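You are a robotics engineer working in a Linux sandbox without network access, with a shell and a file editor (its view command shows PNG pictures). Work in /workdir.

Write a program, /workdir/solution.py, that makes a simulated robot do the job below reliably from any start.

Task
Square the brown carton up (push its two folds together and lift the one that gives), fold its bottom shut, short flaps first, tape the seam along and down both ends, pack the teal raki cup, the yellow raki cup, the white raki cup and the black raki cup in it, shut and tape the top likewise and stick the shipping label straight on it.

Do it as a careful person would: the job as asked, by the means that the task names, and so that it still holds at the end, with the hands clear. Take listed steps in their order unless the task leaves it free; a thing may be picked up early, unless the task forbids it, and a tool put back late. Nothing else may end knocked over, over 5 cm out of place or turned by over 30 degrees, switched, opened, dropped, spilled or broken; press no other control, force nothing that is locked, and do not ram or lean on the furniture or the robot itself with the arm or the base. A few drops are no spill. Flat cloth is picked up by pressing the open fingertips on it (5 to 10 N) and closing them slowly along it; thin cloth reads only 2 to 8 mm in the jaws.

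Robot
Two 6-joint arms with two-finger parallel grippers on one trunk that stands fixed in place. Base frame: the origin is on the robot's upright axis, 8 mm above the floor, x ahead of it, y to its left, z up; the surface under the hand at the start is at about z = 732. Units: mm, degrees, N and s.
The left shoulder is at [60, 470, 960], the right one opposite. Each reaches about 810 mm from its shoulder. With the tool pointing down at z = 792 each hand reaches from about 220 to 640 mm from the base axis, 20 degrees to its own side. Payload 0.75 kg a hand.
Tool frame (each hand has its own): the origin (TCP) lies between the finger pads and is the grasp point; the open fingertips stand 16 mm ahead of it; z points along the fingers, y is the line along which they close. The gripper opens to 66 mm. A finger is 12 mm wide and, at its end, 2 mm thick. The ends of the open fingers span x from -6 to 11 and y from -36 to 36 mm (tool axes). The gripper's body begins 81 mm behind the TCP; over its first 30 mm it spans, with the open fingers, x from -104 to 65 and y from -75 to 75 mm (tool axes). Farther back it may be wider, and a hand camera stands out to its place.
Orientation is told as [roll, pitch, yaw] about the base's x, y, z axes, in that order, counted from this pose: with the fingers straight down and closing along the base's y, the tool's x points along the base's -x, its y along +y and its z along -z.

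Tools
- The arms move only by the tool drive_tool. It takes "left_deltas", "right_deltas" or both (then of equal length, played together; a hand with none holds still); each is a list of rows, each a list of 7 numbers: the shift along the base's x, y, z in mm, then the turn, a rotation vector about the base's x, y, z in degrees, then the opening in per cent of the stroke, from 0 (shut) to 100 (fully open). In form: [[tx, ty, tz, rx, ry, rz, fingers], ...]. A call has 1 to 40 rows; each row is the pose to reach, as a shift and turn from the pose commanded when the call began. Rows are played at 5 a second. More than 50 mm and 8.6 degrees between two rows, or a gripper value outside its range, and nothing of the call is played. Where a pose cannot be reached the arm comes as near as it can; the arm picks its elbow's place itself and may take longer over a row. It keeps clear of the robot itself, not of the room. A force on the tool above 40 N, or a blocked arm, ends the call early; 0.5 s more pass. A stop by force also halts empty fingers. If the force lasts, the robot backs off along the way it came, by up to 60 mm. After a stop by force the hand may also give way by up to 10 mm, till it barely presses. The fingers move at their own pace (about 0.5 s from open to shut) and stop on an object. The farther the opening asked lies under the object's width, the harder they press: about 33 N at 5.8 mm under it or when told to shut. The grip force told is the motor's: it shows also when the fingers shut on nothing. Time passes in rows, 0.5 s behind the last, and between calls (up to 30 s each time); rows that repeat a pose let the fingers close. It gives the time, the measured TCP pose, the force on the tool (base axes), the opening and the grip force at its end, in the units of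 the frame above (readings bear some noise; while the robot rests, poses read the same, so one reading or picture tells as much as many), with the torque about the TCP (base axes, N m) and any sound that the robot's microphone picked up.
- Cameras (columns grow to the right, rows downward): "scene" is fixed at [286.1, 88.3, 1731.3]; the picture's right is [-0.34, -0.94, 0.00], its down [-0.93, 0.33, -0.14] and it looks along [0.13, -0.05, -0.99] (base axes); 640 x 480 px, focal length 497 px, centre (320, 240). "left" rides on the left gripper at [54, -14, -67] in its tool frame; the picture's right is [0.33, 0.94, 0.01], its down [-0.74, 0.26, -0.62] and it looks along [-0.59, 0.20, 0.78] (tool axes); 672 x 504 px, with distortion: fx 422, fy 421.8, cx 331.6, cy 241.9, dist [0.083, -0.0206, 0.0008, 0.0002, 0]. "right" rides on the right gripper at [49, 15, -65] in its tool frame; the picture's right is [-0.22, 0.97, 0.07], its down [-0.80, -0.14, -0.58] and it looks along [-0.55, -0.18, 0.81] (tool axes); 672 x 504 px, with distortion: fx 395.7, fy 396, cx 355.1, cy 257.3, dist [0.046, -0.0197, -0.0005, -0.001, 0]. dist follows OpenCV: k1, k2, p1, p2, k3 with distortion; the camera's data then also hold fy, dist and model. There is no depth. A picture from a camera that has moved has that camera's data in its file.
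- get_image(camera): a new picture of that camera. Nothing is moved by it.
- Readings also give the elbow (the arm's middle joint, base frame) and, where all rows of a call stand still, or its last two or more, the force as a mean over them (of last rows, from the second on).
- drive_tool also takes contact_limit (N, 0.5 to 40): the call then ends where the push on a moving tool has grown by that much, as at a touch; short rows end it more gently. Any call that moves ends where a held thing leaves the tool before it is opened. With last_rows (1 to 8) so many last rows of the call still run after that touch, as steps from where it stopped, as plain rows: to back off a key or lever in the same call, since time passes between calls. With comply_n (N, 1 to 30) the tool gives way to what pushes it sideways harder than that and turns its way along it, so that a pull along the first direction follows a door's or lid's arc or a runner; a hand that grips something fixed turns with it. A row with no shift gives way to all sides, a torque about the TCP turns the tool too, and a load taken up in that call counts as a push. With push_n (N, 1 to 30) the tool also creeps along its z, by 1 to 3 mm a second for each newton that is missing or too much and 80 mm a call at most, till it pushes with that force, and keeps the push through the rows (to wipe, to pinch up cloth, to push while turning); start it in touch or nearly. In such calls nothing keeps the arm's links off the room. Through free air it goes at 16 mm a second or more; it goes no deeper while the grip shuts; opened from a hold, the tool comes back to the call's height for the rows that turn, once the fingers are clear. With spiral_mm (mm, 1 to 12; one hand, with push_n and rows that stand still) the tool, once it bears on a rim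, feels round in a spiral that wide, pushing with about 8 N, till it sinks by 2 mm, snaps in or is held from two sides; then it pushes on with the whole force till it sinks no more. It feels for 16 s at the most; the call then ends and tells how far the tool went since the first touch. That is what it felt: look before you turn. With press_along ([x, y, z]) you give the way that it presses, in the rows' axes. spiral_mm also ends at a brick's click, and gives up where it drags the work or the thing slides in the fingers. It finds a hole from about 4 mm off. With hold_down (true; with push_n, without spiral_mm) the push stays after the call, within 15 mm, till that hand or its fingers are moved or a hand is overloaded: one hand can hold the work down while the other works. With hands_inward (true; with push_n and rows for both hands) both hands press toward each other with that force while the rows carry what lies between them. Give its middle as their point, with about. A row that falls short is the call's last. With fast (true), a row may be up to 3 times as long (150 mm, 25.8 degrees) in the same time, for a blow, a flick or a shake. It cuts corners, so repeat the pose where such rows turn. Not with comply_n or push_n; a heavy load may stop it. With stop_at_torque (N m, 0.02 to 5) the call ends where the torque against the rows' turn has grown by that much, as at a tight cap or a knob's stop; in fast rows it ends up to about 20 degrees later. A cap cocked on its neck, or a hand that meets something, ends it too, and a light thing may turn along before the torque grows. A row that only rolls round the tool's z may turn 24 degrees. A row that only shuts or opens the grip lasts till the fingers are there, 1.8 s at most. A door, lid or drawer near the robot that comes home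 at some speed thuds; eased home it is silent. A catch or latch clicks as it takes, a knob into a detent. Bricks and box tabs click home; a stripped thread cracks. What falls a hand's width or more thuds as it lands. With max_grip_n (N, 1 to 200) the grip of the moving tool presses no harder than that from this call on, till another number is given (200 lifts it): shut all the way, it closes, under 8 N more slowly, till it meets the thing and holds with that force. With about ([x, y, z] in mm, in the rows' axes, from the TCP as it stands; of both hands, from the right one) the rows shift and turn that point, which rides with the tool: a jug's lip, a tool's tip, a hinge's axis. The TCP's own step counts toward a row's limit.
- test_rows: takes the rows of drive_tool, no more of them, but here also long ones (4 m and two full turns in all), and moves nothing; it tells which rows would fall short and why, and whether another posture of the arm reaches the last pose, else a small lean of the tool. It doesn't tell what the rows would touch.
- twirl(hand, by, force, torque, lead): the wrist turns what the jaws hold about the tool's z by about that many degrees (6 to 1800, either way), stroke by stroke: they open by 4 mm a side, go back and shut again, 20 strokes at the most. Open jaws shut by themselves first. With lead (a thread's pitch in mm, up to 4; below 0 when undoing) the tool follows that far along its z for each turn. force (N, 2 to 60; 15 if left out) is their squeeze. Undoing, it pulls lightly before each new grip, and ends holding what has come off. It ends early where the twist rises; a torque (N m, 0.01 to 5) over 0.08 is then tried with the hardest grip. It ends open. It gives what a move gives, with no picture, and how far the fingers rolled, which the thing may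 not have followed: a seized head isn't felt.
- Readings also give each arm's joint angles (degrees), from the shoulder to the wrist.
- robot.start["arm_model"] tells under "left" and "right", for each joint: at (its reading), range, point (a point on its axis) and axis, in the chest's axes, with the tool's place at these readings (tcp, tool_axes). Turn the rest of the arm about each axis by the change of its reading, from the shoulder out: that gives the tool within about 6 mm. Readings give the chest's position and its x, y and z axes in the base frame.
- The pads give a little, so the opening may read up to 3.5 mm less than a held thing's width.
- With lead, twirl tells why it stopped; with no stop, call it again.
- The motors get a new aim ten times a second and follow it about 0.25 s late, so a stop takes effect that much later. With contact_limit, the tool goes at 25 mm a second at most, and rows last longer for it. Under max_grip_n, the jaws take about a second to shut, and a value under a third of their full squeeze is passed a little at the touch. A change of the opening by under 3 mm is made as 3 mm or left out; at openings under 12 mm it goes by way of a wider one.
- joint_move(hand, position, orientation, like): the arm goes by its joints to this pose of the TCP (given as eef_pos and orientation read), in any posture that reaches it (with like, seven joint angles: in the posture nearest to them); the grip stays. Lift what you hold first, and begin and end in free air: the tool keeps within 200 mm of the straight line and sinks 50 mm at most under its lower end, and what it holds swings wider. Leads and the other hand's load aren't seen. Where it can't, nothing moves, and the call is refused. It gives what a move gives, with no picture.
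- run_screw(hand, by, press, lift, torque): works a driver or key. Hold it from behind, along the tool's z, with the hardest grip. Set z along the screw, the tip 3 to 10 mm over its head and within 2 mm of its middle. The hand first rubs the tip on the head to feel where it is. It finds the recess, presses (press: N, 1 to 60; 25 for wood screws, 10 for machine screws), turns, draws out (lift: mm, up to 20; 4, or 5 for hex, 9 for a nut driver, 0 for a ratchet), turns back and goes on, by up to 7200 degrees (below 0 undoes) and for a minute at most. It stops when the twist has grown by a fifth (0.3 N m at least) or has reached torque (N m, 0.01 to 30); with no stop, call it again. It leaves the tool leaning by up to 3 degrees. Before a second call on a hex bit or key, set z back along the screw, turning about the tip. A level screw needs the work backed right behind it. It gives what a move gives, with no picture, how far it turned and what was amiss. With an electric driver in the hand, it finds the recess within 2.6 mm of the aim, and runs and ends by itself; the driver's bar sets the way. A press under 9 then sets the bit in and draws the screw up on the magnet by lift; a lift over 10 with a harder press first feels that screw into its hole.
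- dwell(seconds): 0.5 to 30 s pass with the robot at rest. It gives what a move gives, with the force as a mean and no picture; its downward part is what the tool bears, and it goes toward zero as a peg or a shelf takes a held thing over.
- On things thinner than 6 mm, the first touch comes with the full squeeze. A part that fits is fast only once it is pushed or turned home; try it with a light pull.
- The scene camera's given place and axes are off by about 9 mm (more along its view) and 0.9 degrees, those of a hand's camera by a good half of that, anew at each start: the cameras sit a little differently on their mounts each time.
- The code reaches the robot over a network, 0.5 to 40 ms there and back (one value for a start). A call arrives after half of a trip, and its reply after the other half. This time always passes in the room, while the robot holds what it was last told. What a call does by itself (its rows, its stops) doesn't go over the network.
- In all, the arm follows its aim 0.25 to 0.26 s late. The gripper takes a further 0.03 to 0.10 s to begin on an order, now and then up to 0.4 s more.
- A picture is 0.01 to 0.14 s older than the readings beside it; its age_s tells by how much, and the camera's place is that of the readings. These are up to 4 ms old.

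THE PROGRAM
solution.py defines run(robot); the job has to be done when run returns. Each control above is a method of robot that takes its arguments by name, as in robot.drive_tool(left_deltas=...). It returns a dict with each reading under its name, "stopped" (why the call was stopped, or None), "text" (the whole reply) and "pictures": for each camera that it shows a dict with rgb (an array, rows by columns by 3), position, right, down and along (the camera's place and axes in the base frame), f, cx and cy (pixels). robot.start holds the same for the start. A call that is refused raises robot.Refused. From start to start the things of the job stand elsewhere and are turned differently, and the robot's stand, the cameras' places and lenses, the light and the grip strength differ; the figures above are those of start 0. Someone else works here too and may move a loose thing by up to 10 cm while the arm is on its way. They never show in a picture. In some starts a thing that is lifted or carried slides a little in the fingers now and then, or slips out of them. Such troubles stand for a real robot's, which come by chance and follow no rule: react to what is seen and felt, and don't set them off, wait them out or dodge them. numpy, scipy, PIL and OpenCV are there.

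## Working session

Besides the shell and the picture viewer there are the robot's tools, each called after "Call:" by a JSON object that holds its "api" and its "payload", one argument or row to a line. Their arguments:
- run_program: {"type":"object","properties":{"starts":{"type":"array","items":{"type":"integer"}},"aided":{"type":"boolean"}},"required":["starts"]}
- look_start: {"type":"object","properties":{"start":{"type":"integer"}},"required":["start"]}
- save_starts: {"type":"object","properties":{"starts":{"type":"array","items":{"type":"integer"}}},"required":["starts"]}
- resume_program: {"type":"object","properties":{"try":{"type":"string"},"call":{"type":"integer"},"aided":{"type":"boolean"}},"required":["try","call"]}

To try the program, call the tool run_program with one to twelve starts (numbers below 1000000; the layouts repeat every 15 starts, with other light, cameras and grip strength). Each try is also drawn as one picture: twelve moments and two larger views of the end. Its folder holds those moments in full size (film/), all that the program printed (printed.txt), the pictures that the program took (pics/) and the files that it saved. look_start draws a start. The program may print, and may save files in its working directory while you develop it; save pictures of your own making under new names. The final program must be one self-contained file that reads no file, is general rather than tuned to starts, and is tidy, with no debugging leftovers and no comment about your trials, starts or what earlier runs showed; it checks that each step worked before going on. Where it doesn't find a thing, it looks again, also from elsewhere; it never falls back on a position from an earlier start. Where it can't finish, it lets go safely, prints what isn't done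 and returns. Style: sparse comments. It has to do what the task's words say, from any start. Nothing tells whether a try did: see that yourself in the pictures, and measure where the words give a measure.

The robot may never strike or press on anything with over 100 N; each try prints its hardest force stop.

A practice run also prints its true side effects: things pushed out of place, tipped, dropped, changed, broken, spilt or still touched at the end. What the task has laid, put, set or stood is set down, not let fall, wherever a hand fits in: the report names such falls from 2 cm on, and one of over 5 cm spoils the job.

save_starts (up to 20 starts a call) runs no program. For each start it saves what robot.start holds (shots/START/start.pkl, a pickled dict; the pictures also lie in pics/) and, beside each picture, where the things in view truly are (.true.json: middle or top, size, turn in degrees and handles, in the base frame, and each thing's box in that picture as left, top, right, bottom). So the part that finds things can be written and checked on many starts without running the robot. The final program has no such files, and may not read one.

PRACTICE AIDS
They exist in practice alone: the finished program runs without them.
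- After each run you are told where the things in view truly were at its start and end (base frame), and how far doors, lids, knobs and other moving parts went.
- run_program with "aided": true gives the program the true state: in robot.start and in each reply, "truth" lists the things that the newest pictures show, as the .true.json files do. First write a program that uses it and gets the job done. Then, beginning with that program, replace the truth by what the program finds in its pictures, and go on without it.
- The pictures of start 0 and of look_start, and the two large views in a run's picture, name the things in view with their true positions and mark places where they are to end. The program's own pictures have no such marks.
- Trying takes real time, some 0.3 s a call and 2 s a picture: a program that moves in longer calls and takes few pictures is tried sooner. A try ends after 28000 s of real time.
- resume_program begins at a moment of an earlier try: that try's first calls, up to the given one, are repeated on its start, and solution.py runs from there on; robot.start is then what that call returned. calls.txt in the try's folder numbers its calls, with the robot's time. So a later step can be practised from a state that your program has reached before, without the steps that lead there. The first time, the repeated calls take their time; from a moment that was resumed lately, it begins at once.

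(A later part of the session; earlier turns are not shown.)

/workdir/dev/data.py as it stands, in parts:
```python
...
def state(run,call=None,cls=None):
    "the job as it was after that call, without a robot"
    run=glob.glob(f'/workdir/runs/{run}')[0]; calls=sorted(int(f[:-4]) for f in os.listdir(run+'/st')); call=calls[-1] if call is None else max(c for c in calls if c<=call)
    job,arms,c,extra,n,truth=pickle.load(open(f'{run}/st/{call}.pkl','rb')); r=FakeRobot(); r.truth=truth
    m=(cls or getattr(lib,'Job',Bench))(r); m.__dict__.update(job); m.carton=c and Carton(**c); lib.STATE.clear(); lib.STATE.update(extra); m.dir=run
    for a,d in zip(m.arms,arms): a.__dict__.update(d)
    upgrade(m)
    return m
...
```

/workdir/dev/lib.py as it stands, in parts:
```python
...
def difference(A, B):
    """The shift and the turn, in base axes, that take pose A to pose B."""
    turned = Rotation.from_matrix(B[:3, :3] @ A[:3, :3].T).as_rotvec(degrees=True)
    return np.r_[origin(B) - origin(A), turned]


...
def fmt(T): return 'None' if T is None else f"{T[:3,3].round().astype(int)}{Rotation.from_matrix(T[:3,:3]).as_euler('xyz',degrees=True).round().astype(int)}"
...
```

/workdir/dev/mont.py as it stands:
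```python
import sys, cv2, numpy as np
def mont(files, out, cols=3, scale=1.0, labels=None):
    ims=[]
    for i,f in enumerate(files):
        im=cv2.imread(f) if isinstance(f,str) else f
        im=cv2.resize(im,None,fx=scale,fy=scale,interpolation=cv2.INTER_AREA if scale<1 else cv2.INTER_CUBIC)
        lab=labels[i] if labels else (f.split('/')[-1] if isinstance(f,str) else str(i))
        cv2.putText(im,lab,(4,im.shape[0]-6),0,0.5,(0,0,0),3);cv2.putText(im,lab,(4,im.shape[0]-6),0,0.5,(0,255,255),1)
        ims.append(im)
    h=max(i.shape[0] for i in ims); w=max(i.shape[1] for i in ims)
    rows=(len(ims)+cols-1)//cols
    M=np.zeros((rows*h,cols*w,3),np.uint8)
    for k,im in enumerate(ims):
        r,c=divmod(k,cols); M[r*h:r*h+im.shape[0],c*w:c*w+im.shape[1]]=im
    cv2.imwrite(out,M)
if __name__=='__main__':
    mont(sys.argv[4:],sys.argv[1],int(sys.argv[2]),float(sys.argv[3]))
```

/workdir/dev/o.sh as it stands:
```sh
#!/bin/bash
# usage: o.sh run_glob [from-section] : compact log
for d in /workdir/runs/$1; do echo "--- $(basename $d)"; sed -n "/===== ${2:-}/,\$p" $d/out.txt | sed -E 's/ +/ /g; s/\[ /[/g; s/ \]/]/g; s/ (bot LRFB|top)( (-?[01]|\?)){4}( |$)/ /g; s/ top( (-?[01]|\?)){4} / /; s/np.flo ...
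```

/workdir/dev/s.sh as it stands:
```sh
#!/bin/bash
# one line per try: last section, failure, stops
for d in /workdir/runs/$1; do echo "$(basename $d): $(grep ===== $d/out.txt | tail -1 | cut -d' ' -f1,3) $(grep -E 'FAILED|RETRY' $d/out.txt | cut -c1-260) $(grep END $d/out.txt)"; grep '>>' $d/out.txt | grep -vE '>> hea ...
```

Call:
{"api": "run_program", "payload": {
  "starts": [45,47,48,49,50],
  "aided": true
}}

```text
start 45: the program ran to its end; ended at 759 s after 341 calls; force stops 0; side effects: none; picture: runs/094_start45/film.png
truly, at the start (base frame, mm): brown carton middle [459.0, 319.0, 734.0], turned -112.0 degrees; teal raki cup middle [612.0, 187.0, 757.0], turned 126.0 degrees; brown carton inside top [422.0, 334.0, 805.0], turned -112.0 degrees; yellow raki cup middle [536.0, -60.0, 757.0], turned 58.0 degrees; white raki cup middle [313.0, -170.0, 757.0], turned 67.0 degrees; black raki cup middle [346.0, 64.0, 757.0], turned 167.0 degrees; shipping label middle [425.0, -184.0, 807.0], turned -102.0 degrees; brown carton back bottom flap middle [331.0, 220.0, 742.0], turned to 0.0 degrees (shut 90.0, open 0.0); brown carton back wall middle [406.0, 189.0, 742.0], turned to 178.0 degrees (shut 90.0, open 0.0); blue t-shirt middle [509.0, -494.0, 758.0], its own corners (two of the hem, then the upper outer ends) [[454.0, -517.0, 737.0], [479.0, -471.0, 734.0], [519.0, -527.0, 733.0], [506.0, -348.0, 739.0]], the middle of its top edge [548.0, -455.0, 734.0], 20% lying open; brown carton back top flap middle [482.0, 158.0, 742.0], turned to 0.0 degrees (shut 90.0, open 0.0); brown carton front bottom flap middle [384.0, 349.0, 734.0], turned to 0.0 degrees (shut 90.0, open 0.0); folded orange t-shirt middle [455.0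, -889.0, 763.0], turned -88.0 degrees; brown carton left bottom flap middle [397.0, 371.0, 740.0], turned to 0.0 degrees (shut 90.0, open 0.0); folded orange t-shirt middle [463.0, -885.0, 742.0], turned -91.0 degrees; brown carton left wall middle [469.0, 342.0, 740.0], turned to 2.0 degrees (shut 90.0, open 0.0)
truly, at the end (base frame, mm): brown carton middle [331.0, 251.0, 734.0], turned -160.0 degrees; teal raki cup middle [297.0, 422.0, 757.0], turned -115.0 degrees; yellow raki cup middle [536.0, -60.0, 757.0], turned 58.0 degrees; white raki cup middle [313.0, -170.0, 757.0], turned 67.0 degrees; black raki cup middle [325.0, -260.0, 757.0], turned 179.0 degrees; shipping label middle [425.0, -184.0, 807.0], turned -102.0 degrees; brown carton back bottom flap middle [290.0, 322.0, 877.0], turned to -0.3 degrees (shut 90.0, open 0.0); brown carton left bottom flap middle [388.0, 354.0, 805.0], turned to 0.4 degrees (shut 90.0, open 0.0); brown carton back wall middle [318.0, 246.0, 877.0], turned to 96.0 degrees (shut 90.0, open 0.0); red tape gun middle [410.0, 585.0, 761.0], turned 31.0 degrees; brown carton right bottom flap middle [207.0, 287.0, 805.0], turned to -0.0 degrees (shut 90.0, open 0.0); blue t-shirt middle [509.0, -494.0, 758.0], its own corners (two of the hem, then the upper outer ends) [[454.0, -517.0, 737.0], [479.0, -471.0, 734.0], [519.0, -527.0, 733.0], [506.0, -348.0, 739.0]], the middle of its top edge [548.0, -455.0, 734.0], 20% lying open; brown carton left wall middle [415.0, 282.0, 805.0], turned to 84.0 degrees (shut 90.0, open 0.0); brown carton front bottom flap middle [303.0, 327.0, 734.0], turned to 0.6 degrees (shut 90.0, open 0.0); brown carton back top flap middle [346.0, 169.0, 876.0], turned to 0.7 degrees (shut 90.0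, open 0.0); brown carton right wall middle [234.0, 215.0, 805.0], turned to 84.0 degrees (shut 90.0, open 0.0)
truly, parts that move: brown carton back bottom flap turns from 90 (shut) to 0 (open) degrees: 0 at the start, -12 to 0.7 on the way, -0.3 at the end; brown carton back wall turns from 90 (shut) to 0 (open) degrees: 178 at the start, 45 to 178 on the way, 96 at the end; brown carton back top flap turns from 90 (shut) to 0 (open) degrees: 0 at the start, 0 to 0.7 on the way, 0.7 at the end; brown carton front bottom flap turns from 90 (shut) to 0 (open) degrees: 0 at the start, 0 to 0.8 on the way, 0.6 at the end; brown carton left bottom flap turns from 90 (shut) to 0 (open) degrees: 0 at the start, 0 to 0.4 on the way, 0.4 at the end; brown carton left wall turns from 90 (shut) to 0 (open) degrees: 2 at the start, 2 to 135 on the way, 84 at the end; brown carton left top flap turns from 90 (shut) to 0 (open) degrees: 0 at the start, 0 to 0 on the way, 0 at the end; brown carton front top flap turns from 90 (shut) to 0 (open) degrees: 0 at the start, 0 to 0.6 on the way, 0.6 at the end

start 47: the program ran to its end; ended at 1283 s after 584 calls; force stops 0; side effects: none; picture: runs/094_start47/film.png
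truly, at the start (base frame, mm): teal raki cup middle [293.0, -21.0, 759.0], turned 92.0 degrees; brown carton inside top [313.0, 206.0, 807.0], turned -17.0 degrees; yellow raki cup middle [289.0, 56.0, 759.0], turned -7.0 degrees; white raki cup middle [538.0, -15.0, 759.0], turned -163.0 degrees; black raki cup middle [279.0, -201.0, 759.0], turned -142.0 degrees; shipping label middle [467.0, -158.0, 809.0], turned -69.0 degrees; label feeder middle [491.0, -148.0, 771.0], turned -69.0 degrees; brown carton left bottom flap middle [278.0, 177.0, 742.0], turned to 0.0 degrees (shut 90.0, open 0.0); brown carton front bottom flap middle [301.0, 166.0, 735.0], turned to -0.0 degrees (shut 90.0, open 0.0); brown carton left wall middle [301.0, 252.0, 742.0], turned to 2.0 degrees (shut 90.0, open 0.0); brown carton back bottom flap middle [435.0, 126.0, 744.0], turned to 0.0 degrees (shut 90.0, open 0.0); brown carton back wall middle [459.0, 204.0, 744.0], turned to 178.0 degrees (shut 90.0, open 0.0); brown carton right bottom flap middle [460.0, 123.0, 738.0], turned to -0.0 degrees (shut 90.0, open 0.0); brown carton left top flap middle [323.0, 326.0, 742.0], turned to 0.0 degrees (shut 90.0, open 0.0); brown carton front top flap middle [348.0, 322.0, 735.0], turned to -0.0 degrees (shut 90.0, open 0.0); brown carton back top flap middle [482.0, 282.0, 744.0], turned to 0.0 degrees (shut 90.0, open 0.0)
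truly, at the end (base frame, mm): brown carton middle [325.0, 91.0, 850.0], turned -100.0 degrees; teal raki cup middle [365.0, -193.0, 759.0], turned 52.0 degrees; brown carton inside top [396.0, 78.0, 890.0], turned -100.0 degrees; yellow raki cup middle [326.0, -277.0, 759.0], turned -61.0 degrees; white raki cup middle [608.0, -238.0, 759.0], turned -163.0 degrees; black raki cup middle [279.0, -201.0, 759.0], turned -142.0 degrees; shipping label middle [467.0, -158.0, 809.0], turned -69.0 degrees; blue t-shirt middle [401.0, -504.0, 760.0], its own corners (two of the hem, then the upper outer ends) [[345.0, -524.0, 739.0], [373.0, -479.0, 735.0], [408.0, -538.0, 735.0], [408.0, -359.0, 741.0]], the middle of its top edge [443.0, -469.0, 735.0], 20% lying open; red tape gun middle [456.0, 589.0, 763.0], turned -21.0 degrees; clay rosette middle [350.0, 761.0, 762.0], turned -125.0 degrees; clay leaf middle [426.0, 765.0, 763.0], turned -139.0 degrees; brown carton left wall middle [412.0, 170.0, 850.0], turned to 87.2 degrees (shut 90.0, open 0.0); brown carton left bottom flap middle [405.0, 139.0, 908.0], turned to 63.5 degrees (shut 90.0, open 0.0); slate slab middle [410.0, 790.0, 746.0], turned -93.0 degrees; clay rosette middle [329.0, 834.0, 762.0], turned -93.0 degrees; clay leaf middle [412.0, 829.0, 763.0], turned -93.0 degrees
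truly, parts that move: brown carton left bottom flap turns from 90 (shut) to 0 (open) degrees: 0 at the start, 0 to 106.6 on the way, 63.5 at the end; brown carton front bottom flap turns from 90 (shut) to 0 (open) degrees: -0 at the start, -1.5 to 0.8 on the way, -1.4 at the end; brown carton left wall turns from 90 (shut) to 0 (open) degrees: 2 at the start, 2 to 135 on the way, 87.2 at the end; brown carton back bottom flap turns from 90 (shut) to 0 (open) degrees: 0 at the start, -21.2 to 2.6 on the way, -5.9 at the end; brown carton back wall turns from 90 (shut) to 0 (open) degrees: 178 at the start, 45 to 178 on the way, 92.8 at the end; brown carton right bottom flap turns from 90 (shut) to 0 (open) degrees: -0 at the start, -0.1 to 108.3 on the way, 64.5 at the end; brown carton left top flap turns from 90 (shut) to 0 (open) degrees: 0 at the start, 0 to 0.5 on the way, 0.1 at the end; brown carton front top flap turns from 90 (shut) to 0 (open) degrees: -0 at the start, -0 to 2.1 on the way, 1.5 at the end

start 48: the program ran to its end; ended at 743 s after 351 calls; force stops 0; side effects: none; picture: runs/094_start48/film.png
truly, at the start (base frame, mm): brown carton middle [471.0, 156.0, 741.0], turned -95.0 degrees; teal raki cup middle [430.0, -141.0, 765.0], turned 25.0 degrees; brown carton inside top [432.0, 160.0, 813.0], turned -95.0 degrees; yellow raki cup middle [452.0, -264.0, 765.0], turned 112.0 degrees; white raki cup middle [488.0, -180.0, 765.0], turned 62.0 degrees; black raki cup middle [478.0, -359.0, 765.0], turned 111.0 degrees; shipping label middle [593.0, -312.0, 815.0], turned -50.0 degrees; brown carton back bottom flap middle [377.0, 25.0, 750.0], turned to 0.0 degrees (shut 90.0, open 0.0); brown carton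 right bottom flap middle [379.0, -1.0, 744.0], turned to -0.0 degrees (shut 90.0, open 0.0); brown carton back wall middle [458.0, 17.0, 750.0], turned to 178.0 degrees (shut 90.0, open 0.0); brown carton right wall middle [456.0, -8.0, 744.0], turned to 2.0 degrees (shut 90.0, open 0.0); brown carton front bottom flap middle [390.0, 164.0, 741.0], turned to -0.0 degrees (shut 90.0, open 0.0); brown carton left bottom flap middle [397.0, 189.0, 748.0], turned to 0.0 degrees (shut 90.0, open 0.0); brown carton left wall middle [474.0, 181.0, 748.0], turned to 2.0 degrees (shut 90.0, open 0.0); brown carton back top flap middle [539.0, 9.0, 750.0], turned to 0.0 degrees (shut 90.0, open 0.0); brown carton front top flap middle [552.0, 149.0, 741.0], turned to -0.0 degrees (shut 90.0, open 0.0)
truly, at the end (base frame, mm): brown carton middle [440.0, 267.0, 741.0], turned -174.0 degrees; teal raki cup middle [381.0, -227.0, 765.0], turned 28.0 degrees; yellow raki cup middle [452.0, -264.0, 765.0], turned 112.0 degrees; white raki cup middle [488.0, -180.0, 765.0], turned 62.0 degrees; black raki cup middle [478.0, -359.0, 765.0], turned 111.0 degrees; shipping label middle [593.0, -312.0, 815.0], turned -50.0 degrees; brown carton back bottom flap middle [414.0, 346.0, 889.0], turned to -7.6 degrees (shut 90.0, open 0.0); brown carton right bottom flap middle [327.0, 332.0, 812.0], turned to -0.0 degrees (shut 90.0, open 0.0); brown carton back wall middle [423.0, 265.0, 884.0], turned to 96.9 degrees (shut 90.0, open 0.0); brown carton right wall middle [335.0, 255.0, 813.0], turned to 83.1 degrees (shut 90.0, open 0.0); brown carton left bottom flap middle [519.0, 354.0, 813.0], turned to 0.4 degrees (shut 90.0, open 0.0); red tape gun middle [509.0, 467.0, 769.0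], turned 19.0 degrees; brown carton front bottom flap middle [431.0, 348.0, 742.0], turned to 1.2 degrees (shut 90.0, open 0.0); brown carton back top flap middle [432.0, 184.0, 884.0], turned to 0.7 degrees (shut 90.0, open 0.0); brown carton left wall middle [528.0, 277.0, 813.0], turned to 83.1 degrees (shut 90.0, open 0.0); brown carton right top flap middle [344.0, 178.0, 812.0], turned to -0.1 degrees (shut 90.0, open 0.0)
truly, parts that move: brown carton back bottom flap turns from 90 (shut) to 0 (open) degrees: 0 at the start, -23 to 0.4 on the way, -7.6 at the end; brown carton right bottom flap turns from 90 (shut) to 0 (open) degrees: -0 at the start, -0 to -0 on the way, -0 at the end; brown carton back wall turns from 90 (shut) to 0 (open) degrees: 178 at the start, 45 to 178 on the way, 96.9 at the end; brown carton right wall turns from 90 (shut) to 0 (open) degrees: 2 at the start, 2 to 135 on the way, 83.1 at the end; brown carton front bottom flap turns from 90 (shut) to 0 (open) degrees: -0 at the start, -0.1 to 1.2 on the way, 1.2 at the end; brown carton left bottom flap turns from 90 (shut) to 0 (open) degrees: 0 at the start, 0 to 0.5 on the way, 0.4 at the end; brown carton left wall turns from 90 (shut) to 0 (open) degrees: 2 at the start, 2 to 135 on the way, 83.1 at the end; brown carton back top flap turns from 90 (shut) to 0 (open) degrees: 0 at the start, 0 to 0.7 on the way, 0.7 at the end

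start 49: the program ran to its end; ended at 766 s after 391 calls; force stops 0; side effects: none; picture: runs/094_start49/film.png
truly, at the start (base frame, mm): brown carton middle [362.0, 152.0, 734.0], turned -87.0 degrees; teal raki cup middle [313.0, -239.0, 757.0], turned 135.0 degrees; brown carton inside top [323.0, 150.0, 805.0], turned -87.0 degrees; yellow raki cup middle [393.0, -349.0, 757.0], turned -101.0 degrees; white raki cup middle [561.0, -103.0, 757.0], turned 135.0 degrees; black raki cup middle [435.0, -174.0, 757.0], turned -135.0 degrees; shipping label middle [575.0, -322.0, 807.0], turned -57.0 degrees; brown carton back wall middle [370.0, 12.0, 743.0], turned to 178.0 degrees (shut 90.0, open 0.0); brown carton back bottom flap middle [289.0, 8.0, 743.0], turned to 0.0 degrees (shut 90.0, open 0.0); brown carton right wall middle [371.0, -13.0, 736.0], turned to 2.0 degrees (shut 90.0, open 0.0); brown carton back top flap middle [451.0, 17.0, 743.0], turned to 0.0 degrees (shut 90.0, open 0.0); brown carton right top flap middle [449.0, -8.0, 736.0], turned to -0.0 degrees (shut 90.0, open 0.0); brown carton left wall middle [361.0, 177.0, 740.0], turned to 2.0 degrees (shut 90.0, open 0.0); brown carton front bottom flap middle [281.0, 147.0, 734.0], turned to 0.0 degrees (shut 90.0, open 0.0); brown carton left bottom flap middle [283.0, 173.0, 740.0], turned to 0.0 degrees (shut 90.0, open 0.0); brown carton front top flap middle [443.0, 157.0, 734.0], turned to 0.0 degrees (shut 90.0, open 0.0)
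truly, at the end (base frame, mm): brown carton middle [395.0, 100.0, 734.0], turned -124.0 degrees; teal raki cup middle [313.0, -239.0, 757.0], turned 135.0 degrees; brown carton inside top [362.0, 123.0, 806.0], turned -124.0 degrees; yellow raki cup middle [393.0, -349.0, 757.0], turned -101.0 degrees; white raki cup middle [554.0, -137.0, 757.0], turned 135.0 degrees; black raki cup middle [436.0, -218.0, 757.0], turned -138.0 degrees; shipping label middle [575.0, -322.0, 807.0], turned -57.0 degrees; red tape gun middle [404.0, 389.0, 761.0], turned 14.0 degrees; blue t-shirt middle [576.0, -655.0, 758.0], its own corners (two of the hem, then the upper outer ends) [[524.0, -683.0, 738.0], [545.0, -634.0, 734.0], [589.0, -687.0, 733.0], [559.0, -510.0, 739.0]], the middle of its top edge [612.0, -612.0, 734.0], 20% lying open
truly, parts that move: brown carton back wall turns from 90 (shut) to 0 (open) degrees: 178 at the start, 165.5 to 178 on the way, 178 at the end; brown carton back bottom flap turns from 90 (shut) to 0 (open) degrees: 0 at the start, 0 to 7.1 on the way, 0.6 at the end; brown carton right wall turns from 90 (shut) to 0 (open) degrees: 2 at the start, 2 to 2 on the way, 2 at the end; brown carton back top flap turns from 90 (shut) to 0 (open) degrees: 0 at the start, 0 to 0 on the way, 0 at the end; brown carton right top flap turns from 90 (shut) to 0 (open) degrees: -0 at the start, -0 to -0 on the way, -0 at the end; brown carton left wall turns from 90 (shut) to 0 (open) degrees: 2 at the start, 2 to 14.5 on the way, 2 at the end; brown carton front bottom flap turns from 90 (shut) to 0 (open) degrees: 0 at the start, 0 to 3.4 on the way, 1.3 at the end; brown carton left bottom flap turns from 90 (shut) to 0 (open) degrees: 0 at the start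, -2.3 to 0 on the way, -1.3 at the end

start 50: the program ran to its end; ended at 1262 s after 562 calls; force stops 0; side effects: none; picture: runs/094_start50/film.png
truly, at the start (base frame, mm): teal raki cup middle [298.0, -161.0, 764.0], turned 113.0 degrees; brown carton inside top [340.0, -22.0, 812.0], turned 21.0 degrees; yellow raki cup middle [400.0, -148.0, 764.0], turned -28.0 degrees; white raki cup middle [349.0, -213.0, 764.0], turned 1.0 degrees; black raki cup middle [569.0, -76.0, 764.0], turned 83.0 degrees; shipping label middle [517.0, -218.0, 814.0], turned -75.0 degrees; brown carton left wall middle [302.0, 6.0, 746.0], turned to 2.0 degrees (shut 90.0, open 0.0); brown carton left top flap middle [274.0, 78.0, 746.0], turned to 0.0 degrees (shut 90.0, open 0.0); brown carton front top flap middle [296.0, 91.0, 740.0], turned to -0.0 degrees (shut 90.0, open 0.0); brown carton back wall middle [456.0, 65.0, 749.0], turned to 178.0 degrees (shut 90.0, open 0.0); brown carton left bottom flap middle [330.0, -67.0, 746.0], turned to 0.0 degrees (shut 90.0, open 0.0); brown carton front bottom flap middle [355.0, -61.0, 740.0], turned to -0.0 degrees (shut 90.0, open 0.0); brown carton back top flap middle [427.0, 141.0, 749.0], turned to 0.0 degrees (shut 90.0, open 0.0); brown carton back bottom flap middle [485.0, -11.0, 749.0], turned to 0.0 degrees (shut 90.0, open 0.0); label feeder middle [542.0, -211.0, 776.0], turned -75.0 degrees; red tape gun middle [395.0, 367.0, 767.0], turned -32.0 degrees
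truly, at the end (base frame, mm): brown carton middle [314.0, 87.0, 855.0], turned -90.0 degrees; teal raki cup middle [301.0, -298.0, 764.0], turned 119.0 degrees; brown carton inside top [386.0, 86.0, 894.0], turned -90.0 degrees; yellow raki cup middle [426.0, -282.0, 764.0], turned -51.0 degrees; white raki cup middle [349.0, -213.0, 764.0], turned 1.0 degrees; black raki cup middle [605.0, -323.0, 764.0], turned 94.0 degrees; shipping label middle [517.0, -218.0, 814.0], turned -75.0 degrees; red tape gun middle [437.0, 481.0, 767.0], turned -30.0 degrees; clay rosette middle [247.0, 661.0, 767.0], turned -85.0 degrees; blue t-shirt middle [499.0, -577.0, 765.0], its own corners (two of the hem, then the upper outer ends) [[446.0, -605.0, 744.0], [467.0, -556.0, 740.0], [511.0, -610.0, 739.0], [485.0, -432.0, 745.0]], the middle of its top edge [535.0, -536.0, 740.0], 20% lying open; slate slab middle [322.0, 706.0, 751.0], turned -85.0 degrees; brown carton left wall middle [387.0, 180.0, 855.0], turned to 87.3 degrees (shut 90.0, open 0.0); brown carton left bottom flap middle [385.0, 149.0, 913.0], turned to 62.4 degrees (shut 90.0, open 0.0); brown carton front bottom flap middle [313.0, 87.0, 936.0], turned to -1.4 degrees (shut 90.0, open 0.0)
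truly, parts that move: brown carton left wall turns from 90 (shut) to 0 (open) degrees: 2 at the start, 2 to 135 on the way, 87.3 at the end; brown carton left top flap turns from 90 (shut) to 0 (open) degrees: 0 at the start, -0.1 to 0.5 on the way, -0.1 at the end; brown carton front top flap turns from 90 (shut) to 0 (open) degrees: -0 at the start, -0 to 1.5 on the way, 1.2 at the end; brown carton back wall turns from 90 (shut) to 0 (open) degrees: 178 at the start, 45 to 178 on the way, 92.7 at the end; brown carton left bottom flap turns from 90 (shut) to 0 (open) degrees: 0 at the start, 0 to 108.5 on the way, 62.4 at the end; brown carton front bottom flap turns from 90 (shut) to 0 (open) degrees: -0 at the start, -11.1 to 0.9 on the way, -1.4 at the end; brown carton back top flap turns from 90 (shut) to 0 (open) degrees: 0 at the start, 0 to 1.2 on the way, 0.5 at the end; brown carton back bottom flap turns from 90 (shut) to 0 (open) degrees: 0 at the start, -24 to 2.9 on the way, -8.7 at the end
```

```bash
cd /workdir && dev/s.sh '094_*' 3 | cut -c1-420; dev/o.sh '094_start45' square | cut -c1-220 | head -50
```

```text
094_start45: #109 square #241 RETRY the left hand missed the carton's flap ['set_up1835', 'lead1814', 'grasp442']
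#302 RETRY the left hand missed the carton's flap ['set_up1835', 'lead1814', 'grasp442']
#321 RETRY the left hand has no room to work ['set_up1833', 'square1781', 'close_in1383', 'plan1776', 'reach488', 'choose388']
#338 RETRY the left hand has no room to work ['set_up1833', 'square1781', 'close_in1383', 'plan1776', 'reach488', 'choose388']
#341 FAILED the left hand has no room to work #341 END t 759.1 cpu 55
094_start47: #325 shut #277 RETRY the left hand missed the carton's flap ['set_up1835', 'lead1814', 'grasp442']
#372 RETRY a short flap has sprung up ['shut1872', 'hold_short_flaps1924']
#441 RETRY a short flap has sprung up ['shut1872', 'hold_short_flaps1924']
#509 RETRY a short flap has sprung up ['shut1872', 'hold_short_flaps1924']
#578 RETRY a short flap has sprung up ['shut1872', 'hold_short_flaps1924']
#584 FAILED a short flap has sprung up #584 END t 1282.6 cpu 81
094_start48: #112 square #230 RETRY the left hand missed the carton's flap ['set_up1835', 'lead1814', 'grasp442']
#292 RETRY the left hand missed the carton's flap ['set_up1835', 'lead1814', 'grasp442']
#319 RETRY the left hand missed the carton's flap ['set_up1835', 'lead1814', 'grasp442']
#345 RETRY the left hand missed the carton's flap ['set_up1835', 'lead1814', 'grasp442']
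#351 FAILED the left hand missed the carton's flap #351 END t 743.5 cpu 54
094_start49: #110 square #209 RETRY the flat carton does not give ['set_up1833', 'square1787']
#288 RETRY the flat carton does not give ['set_up1833', 'square1787']
#364 RETRY the flat carton does not give ['set_up1833', 'square1787']
#388 RETRY the right hand has no room to work ['set_up1833', 'square1781', 'close_in1383', 'plan1776', 'reach488', 'choose388']
#391 FAILED the right hand has no room to work #391 END t 765.6 cpu 61
094_start50: #309 shut #261 RETRY the left hand missed the carton's flap ['set_up1835', 'lead1814', 'grasp442']
#355 RETRY a short flap has sprung up ['shut1872', 'hold_short_flaps1924']
#421 RETRY a short flap has sprung up ['shut1872', 'hold_short_flaps1924']
#490 RETRY a short flap has sprung up ['shut1872', 'hold_short_flaps1924']
#557 RETRY a short flap has sprung up ['shut1872', 'hold_short_flaps1924']
#562 FAILED a short flap has sprung up #562 END t 1261.8 cpu 80
--- 094_start45
#109 ===== square t 219.4
#109 squaring [459.6 315.2 -112.6] -8.304327848292743 ((6.237850257985212), array([470., 240., -116]))
#114 spot black 1 None 0 None
#121 spot black 2 [317 10 729][0 0 0] 0.58 [-2.5 -1.2 0.1 0]
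#125 spot black 1 [320 13 729][0 0 0] 0.44 [0.5 2.7 0.1 0]
#127 grasp black cup right 4.0
#137 spot teal 1 [611 185 729][0 0 0] 0.42 [-0.9 1.5 0.1 0]
#139 grasp teal cup left 5.0
#150 spot gun 1 [448 435 758][0 0 58] 0.28 [2.3 1.2 0.1 0.1]
#152 grasp tape gun left 21.7
#161 laid 0 [-1.1 -0.7 0.4]
#163 drag [459.6 315.2 -112.6] [470 240 -116] [-60 -80 9 200 80 9] 7 7
#169 dragged wall 2 2 178 [471 244 732][0 0 -115] L e[-1 -2 0] F[-2 2 6] w0 R e[2 0 2] F[2 4 3] w0
#185 carton [442 177 735][90 0 -115] 2 [0 0 0 0] 0.99 off[0.3 0.2 -0 -0.1 0.1 -0.4] true 2 [-0 0 0 0.4]
#191 close in 0.99
#202 crack [8.3 -0.6 11.2 330.7 6.3] 22.3
#235 carton [404 101 802][90 0 -112] 91 [0 0 0 0] 0.98 off[-0.1 0 -1 -0.1 0.1 -0.2] true 91 [0 -0 0 0.4]
#239 close in 0.98
#241 grasp carton's flap left 14.9
#241 RETRY the left hand missed the carton's flap ['set_up1835', 'lead1814', 'grasp442']
#262 carton [309 221 802][90 0 -70] 90 [0 0 0 0] 0.9 off[-14.4 -23.5 -0.5 -0 -0.1 89.7] true 84 [0.6 -0 -0.4 0.4]
#267 close in 0.74
#280 carton [305 242 802][90 0 -75] 73 [0 0 0 0] 0.9 off[-18.4 -3 -0.5 0 -0 85.1] true 84 [0 -0 -0.4 0.4]
#284 close in 0.8
#299 carton [305 243 802][90 0 -74] 72 [0 0 0 0] 0.91 off[-18.9 -1.9 -0.5 -0 -0.1 85.1] true 84 [0 -0 -0.4 0.4]
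#302 grasp carton's flap left 0.0
#302 RETRY the left hand missed the carton's flap ['set_up1835', 'lead1814', 'grasp442']
#321 carton [307 241 802][90 0 -74] 73 [0 0 0 0] 0.9 off[-17.3 -4.1 -0.7 0.1 -0 86.1] true 84 [0.6 -0 -0.3 0.4]
#321 RETRY the left hand has no room to work ['set_up1833', 'square1781', 'close_in1383', 'plan1776', 'reach488', 'choose388']
#338 carton [308 241 802][90 0 -73] 74 [0 0 0 0] 0.9 off[-16.5 -3.7 -0.7 0.1 -0 86.6] true 84 [0.6 -0 -0.3 0.4]
#338 RETRY the left hand has no room to work ['set_up1833', 'square1781', 'close_in1383', 'plan1776', 'reach488', 'choose388']
#341 FAILED the left hand has no room to work
#341 END t 759.1 cpu 55
```

```bash
cd /workdir && grep -h "grasp carton" runs/094_*/out.txt | tr '\n' ';'; echo; sed -n '238,246p' runs/094_start45/calls.txt | cut -c1-200; cat dev/data.py; ./p <<'E'
for n in range(239,247):
    m=state('094_start45',n); L=m.left; print(n,L.width,L.opening,fmt(L.pose),difference(L.target,L.pose),L.force)
E
```

```text
#241 grasp carton's flap left 14.9;#302 grasp carton's flap left 0.0;#277 grasp carton's flap left 14.7;#305 grasp carton's flap left 4.3;#230 grasp carton's flap left 11.3;#292 grasp carton's flap left 10.4;#319 grasp carton's flap left 10.9;#345 grasp carton's flap left 10.1;#261 grasp carton's flap left 13.0;#289 grasp carton's flap left 3.5;
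238 551.0 s dwell
239 551.1 s get_image
240 554.2 s drive_tool
241 555.5 s drive_tool
242 555.6 s get_image
243 556.3 s drive_tool
244 557.6 s drive_tool
245 559.9 s drive_tool
246 560.7 s drive_tool
import sys,time,glob; sys.path.insert(0,'/workdir/dev')
from lib import *
from mont import mont
import lib; sys.modules['__main__'].Arm=Arm
def data(s):
    arms,V,P,e,T=pickle.load(open(f'/workdir/dev/ck/cal{s}.pkl','rb'))
    for f in sorted(glob.glob(f'/workdir/shots/{s}/pics/*.true.json')):
        for t in json.load(open(f))['things']: T.setdefault(t['name'].replace('brown carton ',''),t)
    for v in V: v.develop()
    return arms,V,P,e,T
def truez(T): return truth_box(T)[0][2,3]
def show(ims,cols,scale=1.,names=None,to='a'): mont(ims,f'/workdir/view/{to}.png',cols,scale,names or [str(k) for k in range(len(ims))])
class FakeRobot:
    start=pickle.load(open('/workdir/shots/7/start.pkl','rb')); Refused=KeyboardInterrupt; truth={}
    def log(s,*a): print(*a)
def state(run,call=None,cls=None):
    "the job as it was after that call, without a robot"
    run=glob.glob(f'/workdir/runs/{run}')[0]; calls=sorted(int(f[:-4]) for f in os.listdir(run+'/st')); call=calls[-1] if call is None else max(c for c in calls if c<=call)
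    job,arms,c,extra,n,truth=pickle.load(open(f'{run}/st/{call}.pkl','rb')); r=FakeRobot(); r.truth=truth
    m=(cls or getattr(lib,'Job',Bench))(r); m.__dict__.update(job); m.carton=c and Carton(**c); lib.STATE.clear(); lib.STATE.update(extra); m.dir=run
    for a,d in zip(m.arms,arms): a.__dict__.update(d)
    upgrade(m)
    return m
def views(m,lo=0,hi=9999): return [loadview(f,{a.name:a for a in m.arms}) for f in sorted(glob.glob(m.dir+'/my/*[lr].png'),key=lambda f:int(os.path.basename(f).split('_')[0])) if lo<=int(os.path.basename(f).split('_')[0])<=hi]
def unwrap(m,V,s=2.6):
    "top with both end walls folded out, each from its best view"
    S=seam_of(m.carton); out=[]
    for T,ra in((S@shift(-98.5,0,0)@turn(1,-90),(-90,0)),(S,(-112,112)),(S@shift(98.5,0,0)@turn(1,90),(0,90))):
        mid=at(T,[np.mean(ra),0,0]); v=max(V,key=lambda v:unit(origin(v.pose)-mid)@T[:3,2]); out+=[rect(v,T,ra,(-45,45),s,gam=.8)]; out+=[out[-1][:,:4]*0]
    return np.hstack(out)
239 30.1 30 [291 193 925][-118  -21 -147] [ 0.5  1.6  0.1 -0.  -0.2  0. ] [ 1.3 -0.6 -0.6]
240 30.1 30 [310 141 874][-118  -21 -147] [-0.5  0.1  0.2  0.  -0.2 -0. ] [-1.5  1.   2. ]
241 14.9 0 [311 136 880][-116  -21 -148] [ 0.7 -5.4  6.9 -1.1 -1.5 -0.6] [-2.2  1.7  8.2]
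242 14.9 0 [311 136 880][-116  -21 -148] [ 0.7 -5.4  6.9 -1.1 -1.5 -0.6] [-2.2  1.7  8.2]
243 8.7 0 [311 132 890][-114  -20 -149] [ 0.  -4.1  9.7 -1.2 -1.4 -0.7] [-1.6 -0.2  3.5]
244 26.4 26.7 [312 132 888][-115  -20 -149] [ 0.7 -3.3  8.1 -0.8 -1.1 -0.3] [0.1 0.6 0.8]
245 26.4 26.7 [287 195 909][-117  -21 -148] [-0.3  0.2 -0.9  0.2  0.2  0.1] [ 1.3 -1.4 -3.3]
246 26.4 26.7 [286 195 908][-117  -21 -148] [-0.7  0.5 -1.   0.3  0.2  0.1] [ 1.8 -0.7 -2.3]
```

```bash
cd /workdir && ls runs/094_start45/my | sed -n '40,60p' | tr '\n' ' '; python -c "
import cv2,glob,numpy as np
a=[cv2.imread(f) for f in [sorted(glob.glob('runs/094_start45/my/*fail*.png'))[0],sorted(glob.glob('runs/094_start45/my/239*.png'))[0]]]
cv2.imwrite('view/a.png',np.hstack([a[0],a[1][:480]]))"
```

```text
079_r.png 082_r.json 082_r.png 086_r.json 086_r.png 090_r.json 090_r.png 094_r.json 094_r.png 098_r.json 098_r.png 103_r.json 103_r.png 107_r.json 107_r.png 114_r.json 114_r.png 117_r.json 117_r.png 121_r.json 121_r.png 
```

View /workdir/view/a.png

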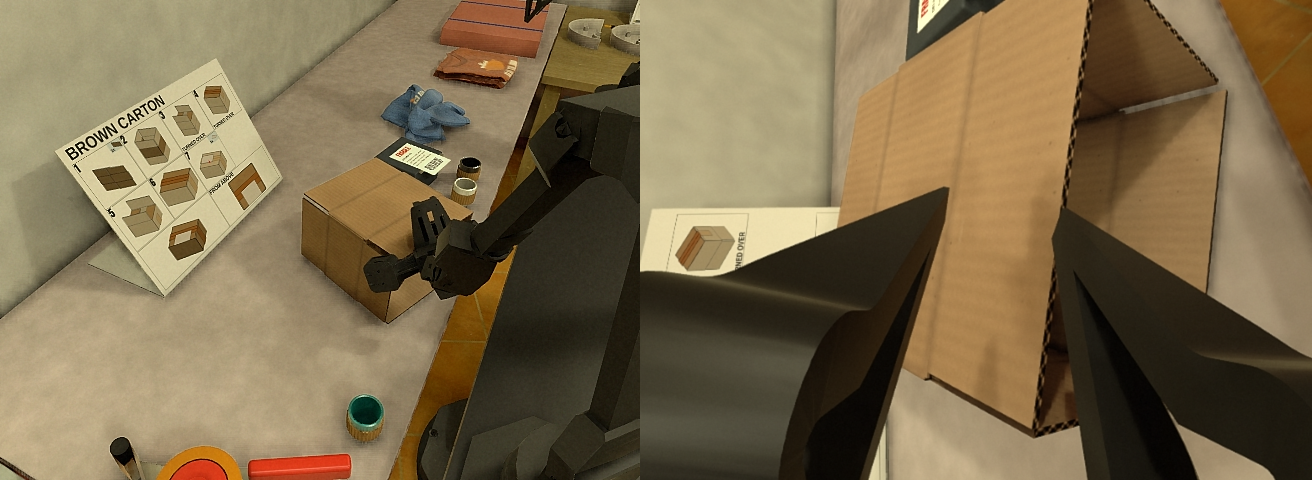

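```bash
cd /workdir && dev/o.sh '094_start47' shut | cut -c1-220 | head -14; dev/o.sh '094_start49' square | cut -c1-200 | grep -v spot | head -30; grep -h crack runs/094_*/out.txt runs/092_*/out.txt| sed -E 's/ +/ /g'
```

```text
--- 094_start47
#325 ===== shut t 707.5
#332 close in 0.94
#354 carton [385 53 846][0 0 -101] 87 [0 56 0 56] 0.94 off[3.5 -1.3 0.1 0 0 0.1] true 87 [-1.5 54.8 -5.9 55.1]
#360 close in 0.96
#365 span wall 88 88 92 bot LRFB 104 106 -2 -6 top ? ? 2 0 [316 78 850][-90 0 -102] L e[2 3 -5] F[1 1 5] w66 R e[0 0 -1] F[2 2 -2] w60
#372 carton [391 58 846][0 0 -105] 90 [0 56 0 100] 0.95 off[8.2 -0.6 0.1 -0 -0 -3.6] true 88 [-1.5 105.7 -5.9 103.9]
#372 RETRY a short flap has sprung up ['shut1872', 'hold_short_flaps1924']
#393 carton [387 58 846][0 0 -101] 87 [0 56 0 100] 0.93 off[3.6 -1.2 0.1 -0 -0 0.1] true 88 [-1.5 62.9 -5.9 61.3]
#400 close in 0.94
#422 carton [389 58 846][0 0 -101] 87 [0 56 0 100] 0.93 off[3.6 -1.2 0.1 -0 0 0.1] true 87 [-1.4 62.9 -5.9 61.5]
#428 close in 0.91
#433 span wall 87 87 93 bot LRFB 105 107 -1 -6 [319 83 850][-90 0 -101] L e[1 2 -6] F[0 0 4] w66 R e[0 0 -1] F[2 2 0] w60
#441 carton [395 63 846][0 0 -105] 90 [0 56 0 100] 0.94 off[8.1 -0.7 0.1 -0 -0 -4] true 87 [-1.4 106.6 -5.9 104.8]
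--- 094_start49
#110 ===== square t 225.2
#110 squaring [367.1 151.6 -87] -7.662130374225313 ((6.016131499912406), array([410., 100., -123]))
#116 grasp black cup right 4.8
#129 grasp white cup right 4.3
#135 drag [367.1 151.6 -87] [410 100 -123] [-60 0 9 200 0 9] 9 9
#140 dragged wall ? 2 178 [409 101 734][0 1 -125] L e[2 4 0] F[-1 3 4] w0 R e[-5 6 3] F[2 3 5] w0
#157 carton [372 40 739][90 0 -125] 2 [0 0 0 0] 0.98 off[-0.5 -2.5 0 0 0 -0.1] true 2 [0 0 0 0]
#163 close in 0.97
#174 crack [9.9 0 10.3 331.8 1.7] 13.1
#189 crack [10.6 -0.4 10.3 332 1.7] 13.1
#205 crack [9.2 -0.1 10.3 332.1 1.9] 13.0
#209 RETRY the flat carton does not give ['set_up1833', 'square1787']
#232 carton [369 41 739][90 0 -125] 2 [0 0 0 0] 0.98 off[0.2 -1.3 -0.1 0 0 0.1] true 2 [1.3 0 0 -1.3]
#232 squaring [408.6 98.5 -125] 3.4394577358065135 ((6.955843687348317), array([410., 100., -123]))
#238 close in 0.97
#251 crack [9.8 -0 10.5 332.1 1.8] 12.8
#268 crack [10.7 -0 10.5 332.1 1.3] 12.6
#284 crack [9.3 -0.6 10.5 332 1.8] 12.5
#288 RETRY the flat carton does not give ['set_up1833', 'square1787']
#310 carton [363 41 739][90 0 -124] 2 [0 0 0 0] 0.98 off[0 -1.4 -0.1 0 0 0.2] true 2 [1.3 0 0 -1.3]
#310 squaring [402.6 99.2 -124.3] 0.4180440971833832 ((6.921790437175381), array([410., 100., -123]))
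#316 close in 0.97
#328 crack [9.8 0.3 10.8 331.9 1.7] 12.5
#344 crack [10.8 -0.2 10.8 332.1 0.1] 4.3
#360 crack [8.9 -0.6 10.8 332.3 1.9] 12.3
#364 RETRY the flat carton does not give ['set_up1833', 'square1787']
#387 carton [361 41 739][90 0 -124] 2 [0 0 0 0] 0.98 off[0 -1 -0.1 0 0 0.2] true 2 [1.3 0 0 -1.3]
#387 squaring [399.5 99.2 -123.7] -0.5092557178492143 ((6.893205814472449), array([410., 100., -123]))
#388 RETRY the right hand has no room to work ['set_up1833', 'square1781', 'close_in1383', 'plan1776', 'reach488', 'choose388']
#202 crack [ 8.3 -0.6 11.2 330.7 6.3] 22.3
#235 crack [ 10.4 0.4 12.8 329.5 7.4] 25.1
#174 crack [ 8.4 -1.8 10.3 330.1 0.6] 2.0
#189 crack [ 9. 0.3 10.3 330.3 7.8] 24.7
#174 crack [ 9.9 0. 10.3 331.8 1.7] 13.1
#189 crack [ 10.6 -0.4 10.3 332. 1.7] 13.1
#205 crack [ 9.2 -0.1 10.3 332.1 1.9] 13.0
#251 crack [ 9.8 -0. 10.5 332.1 1.8] 12.8
#268 crack [ 10.7 -0. 10.5 332.1 1.3] 12.6
#284 crack [ 9.3 -0.6 10.5 332. 1.8] 12.5
#328 crack [ 9.8 0.3 10.8 331.9 1.7] 12.5
#344 crack [ 10.8 -0.2 10.8 332.1 0.1] 4.3
#360 crack [ 8.9 -0.6 10.8 332.3 1.9] 12.3
#220 crack [ 9.1 0.2 11.3 329.4 6.3] 22.8
```

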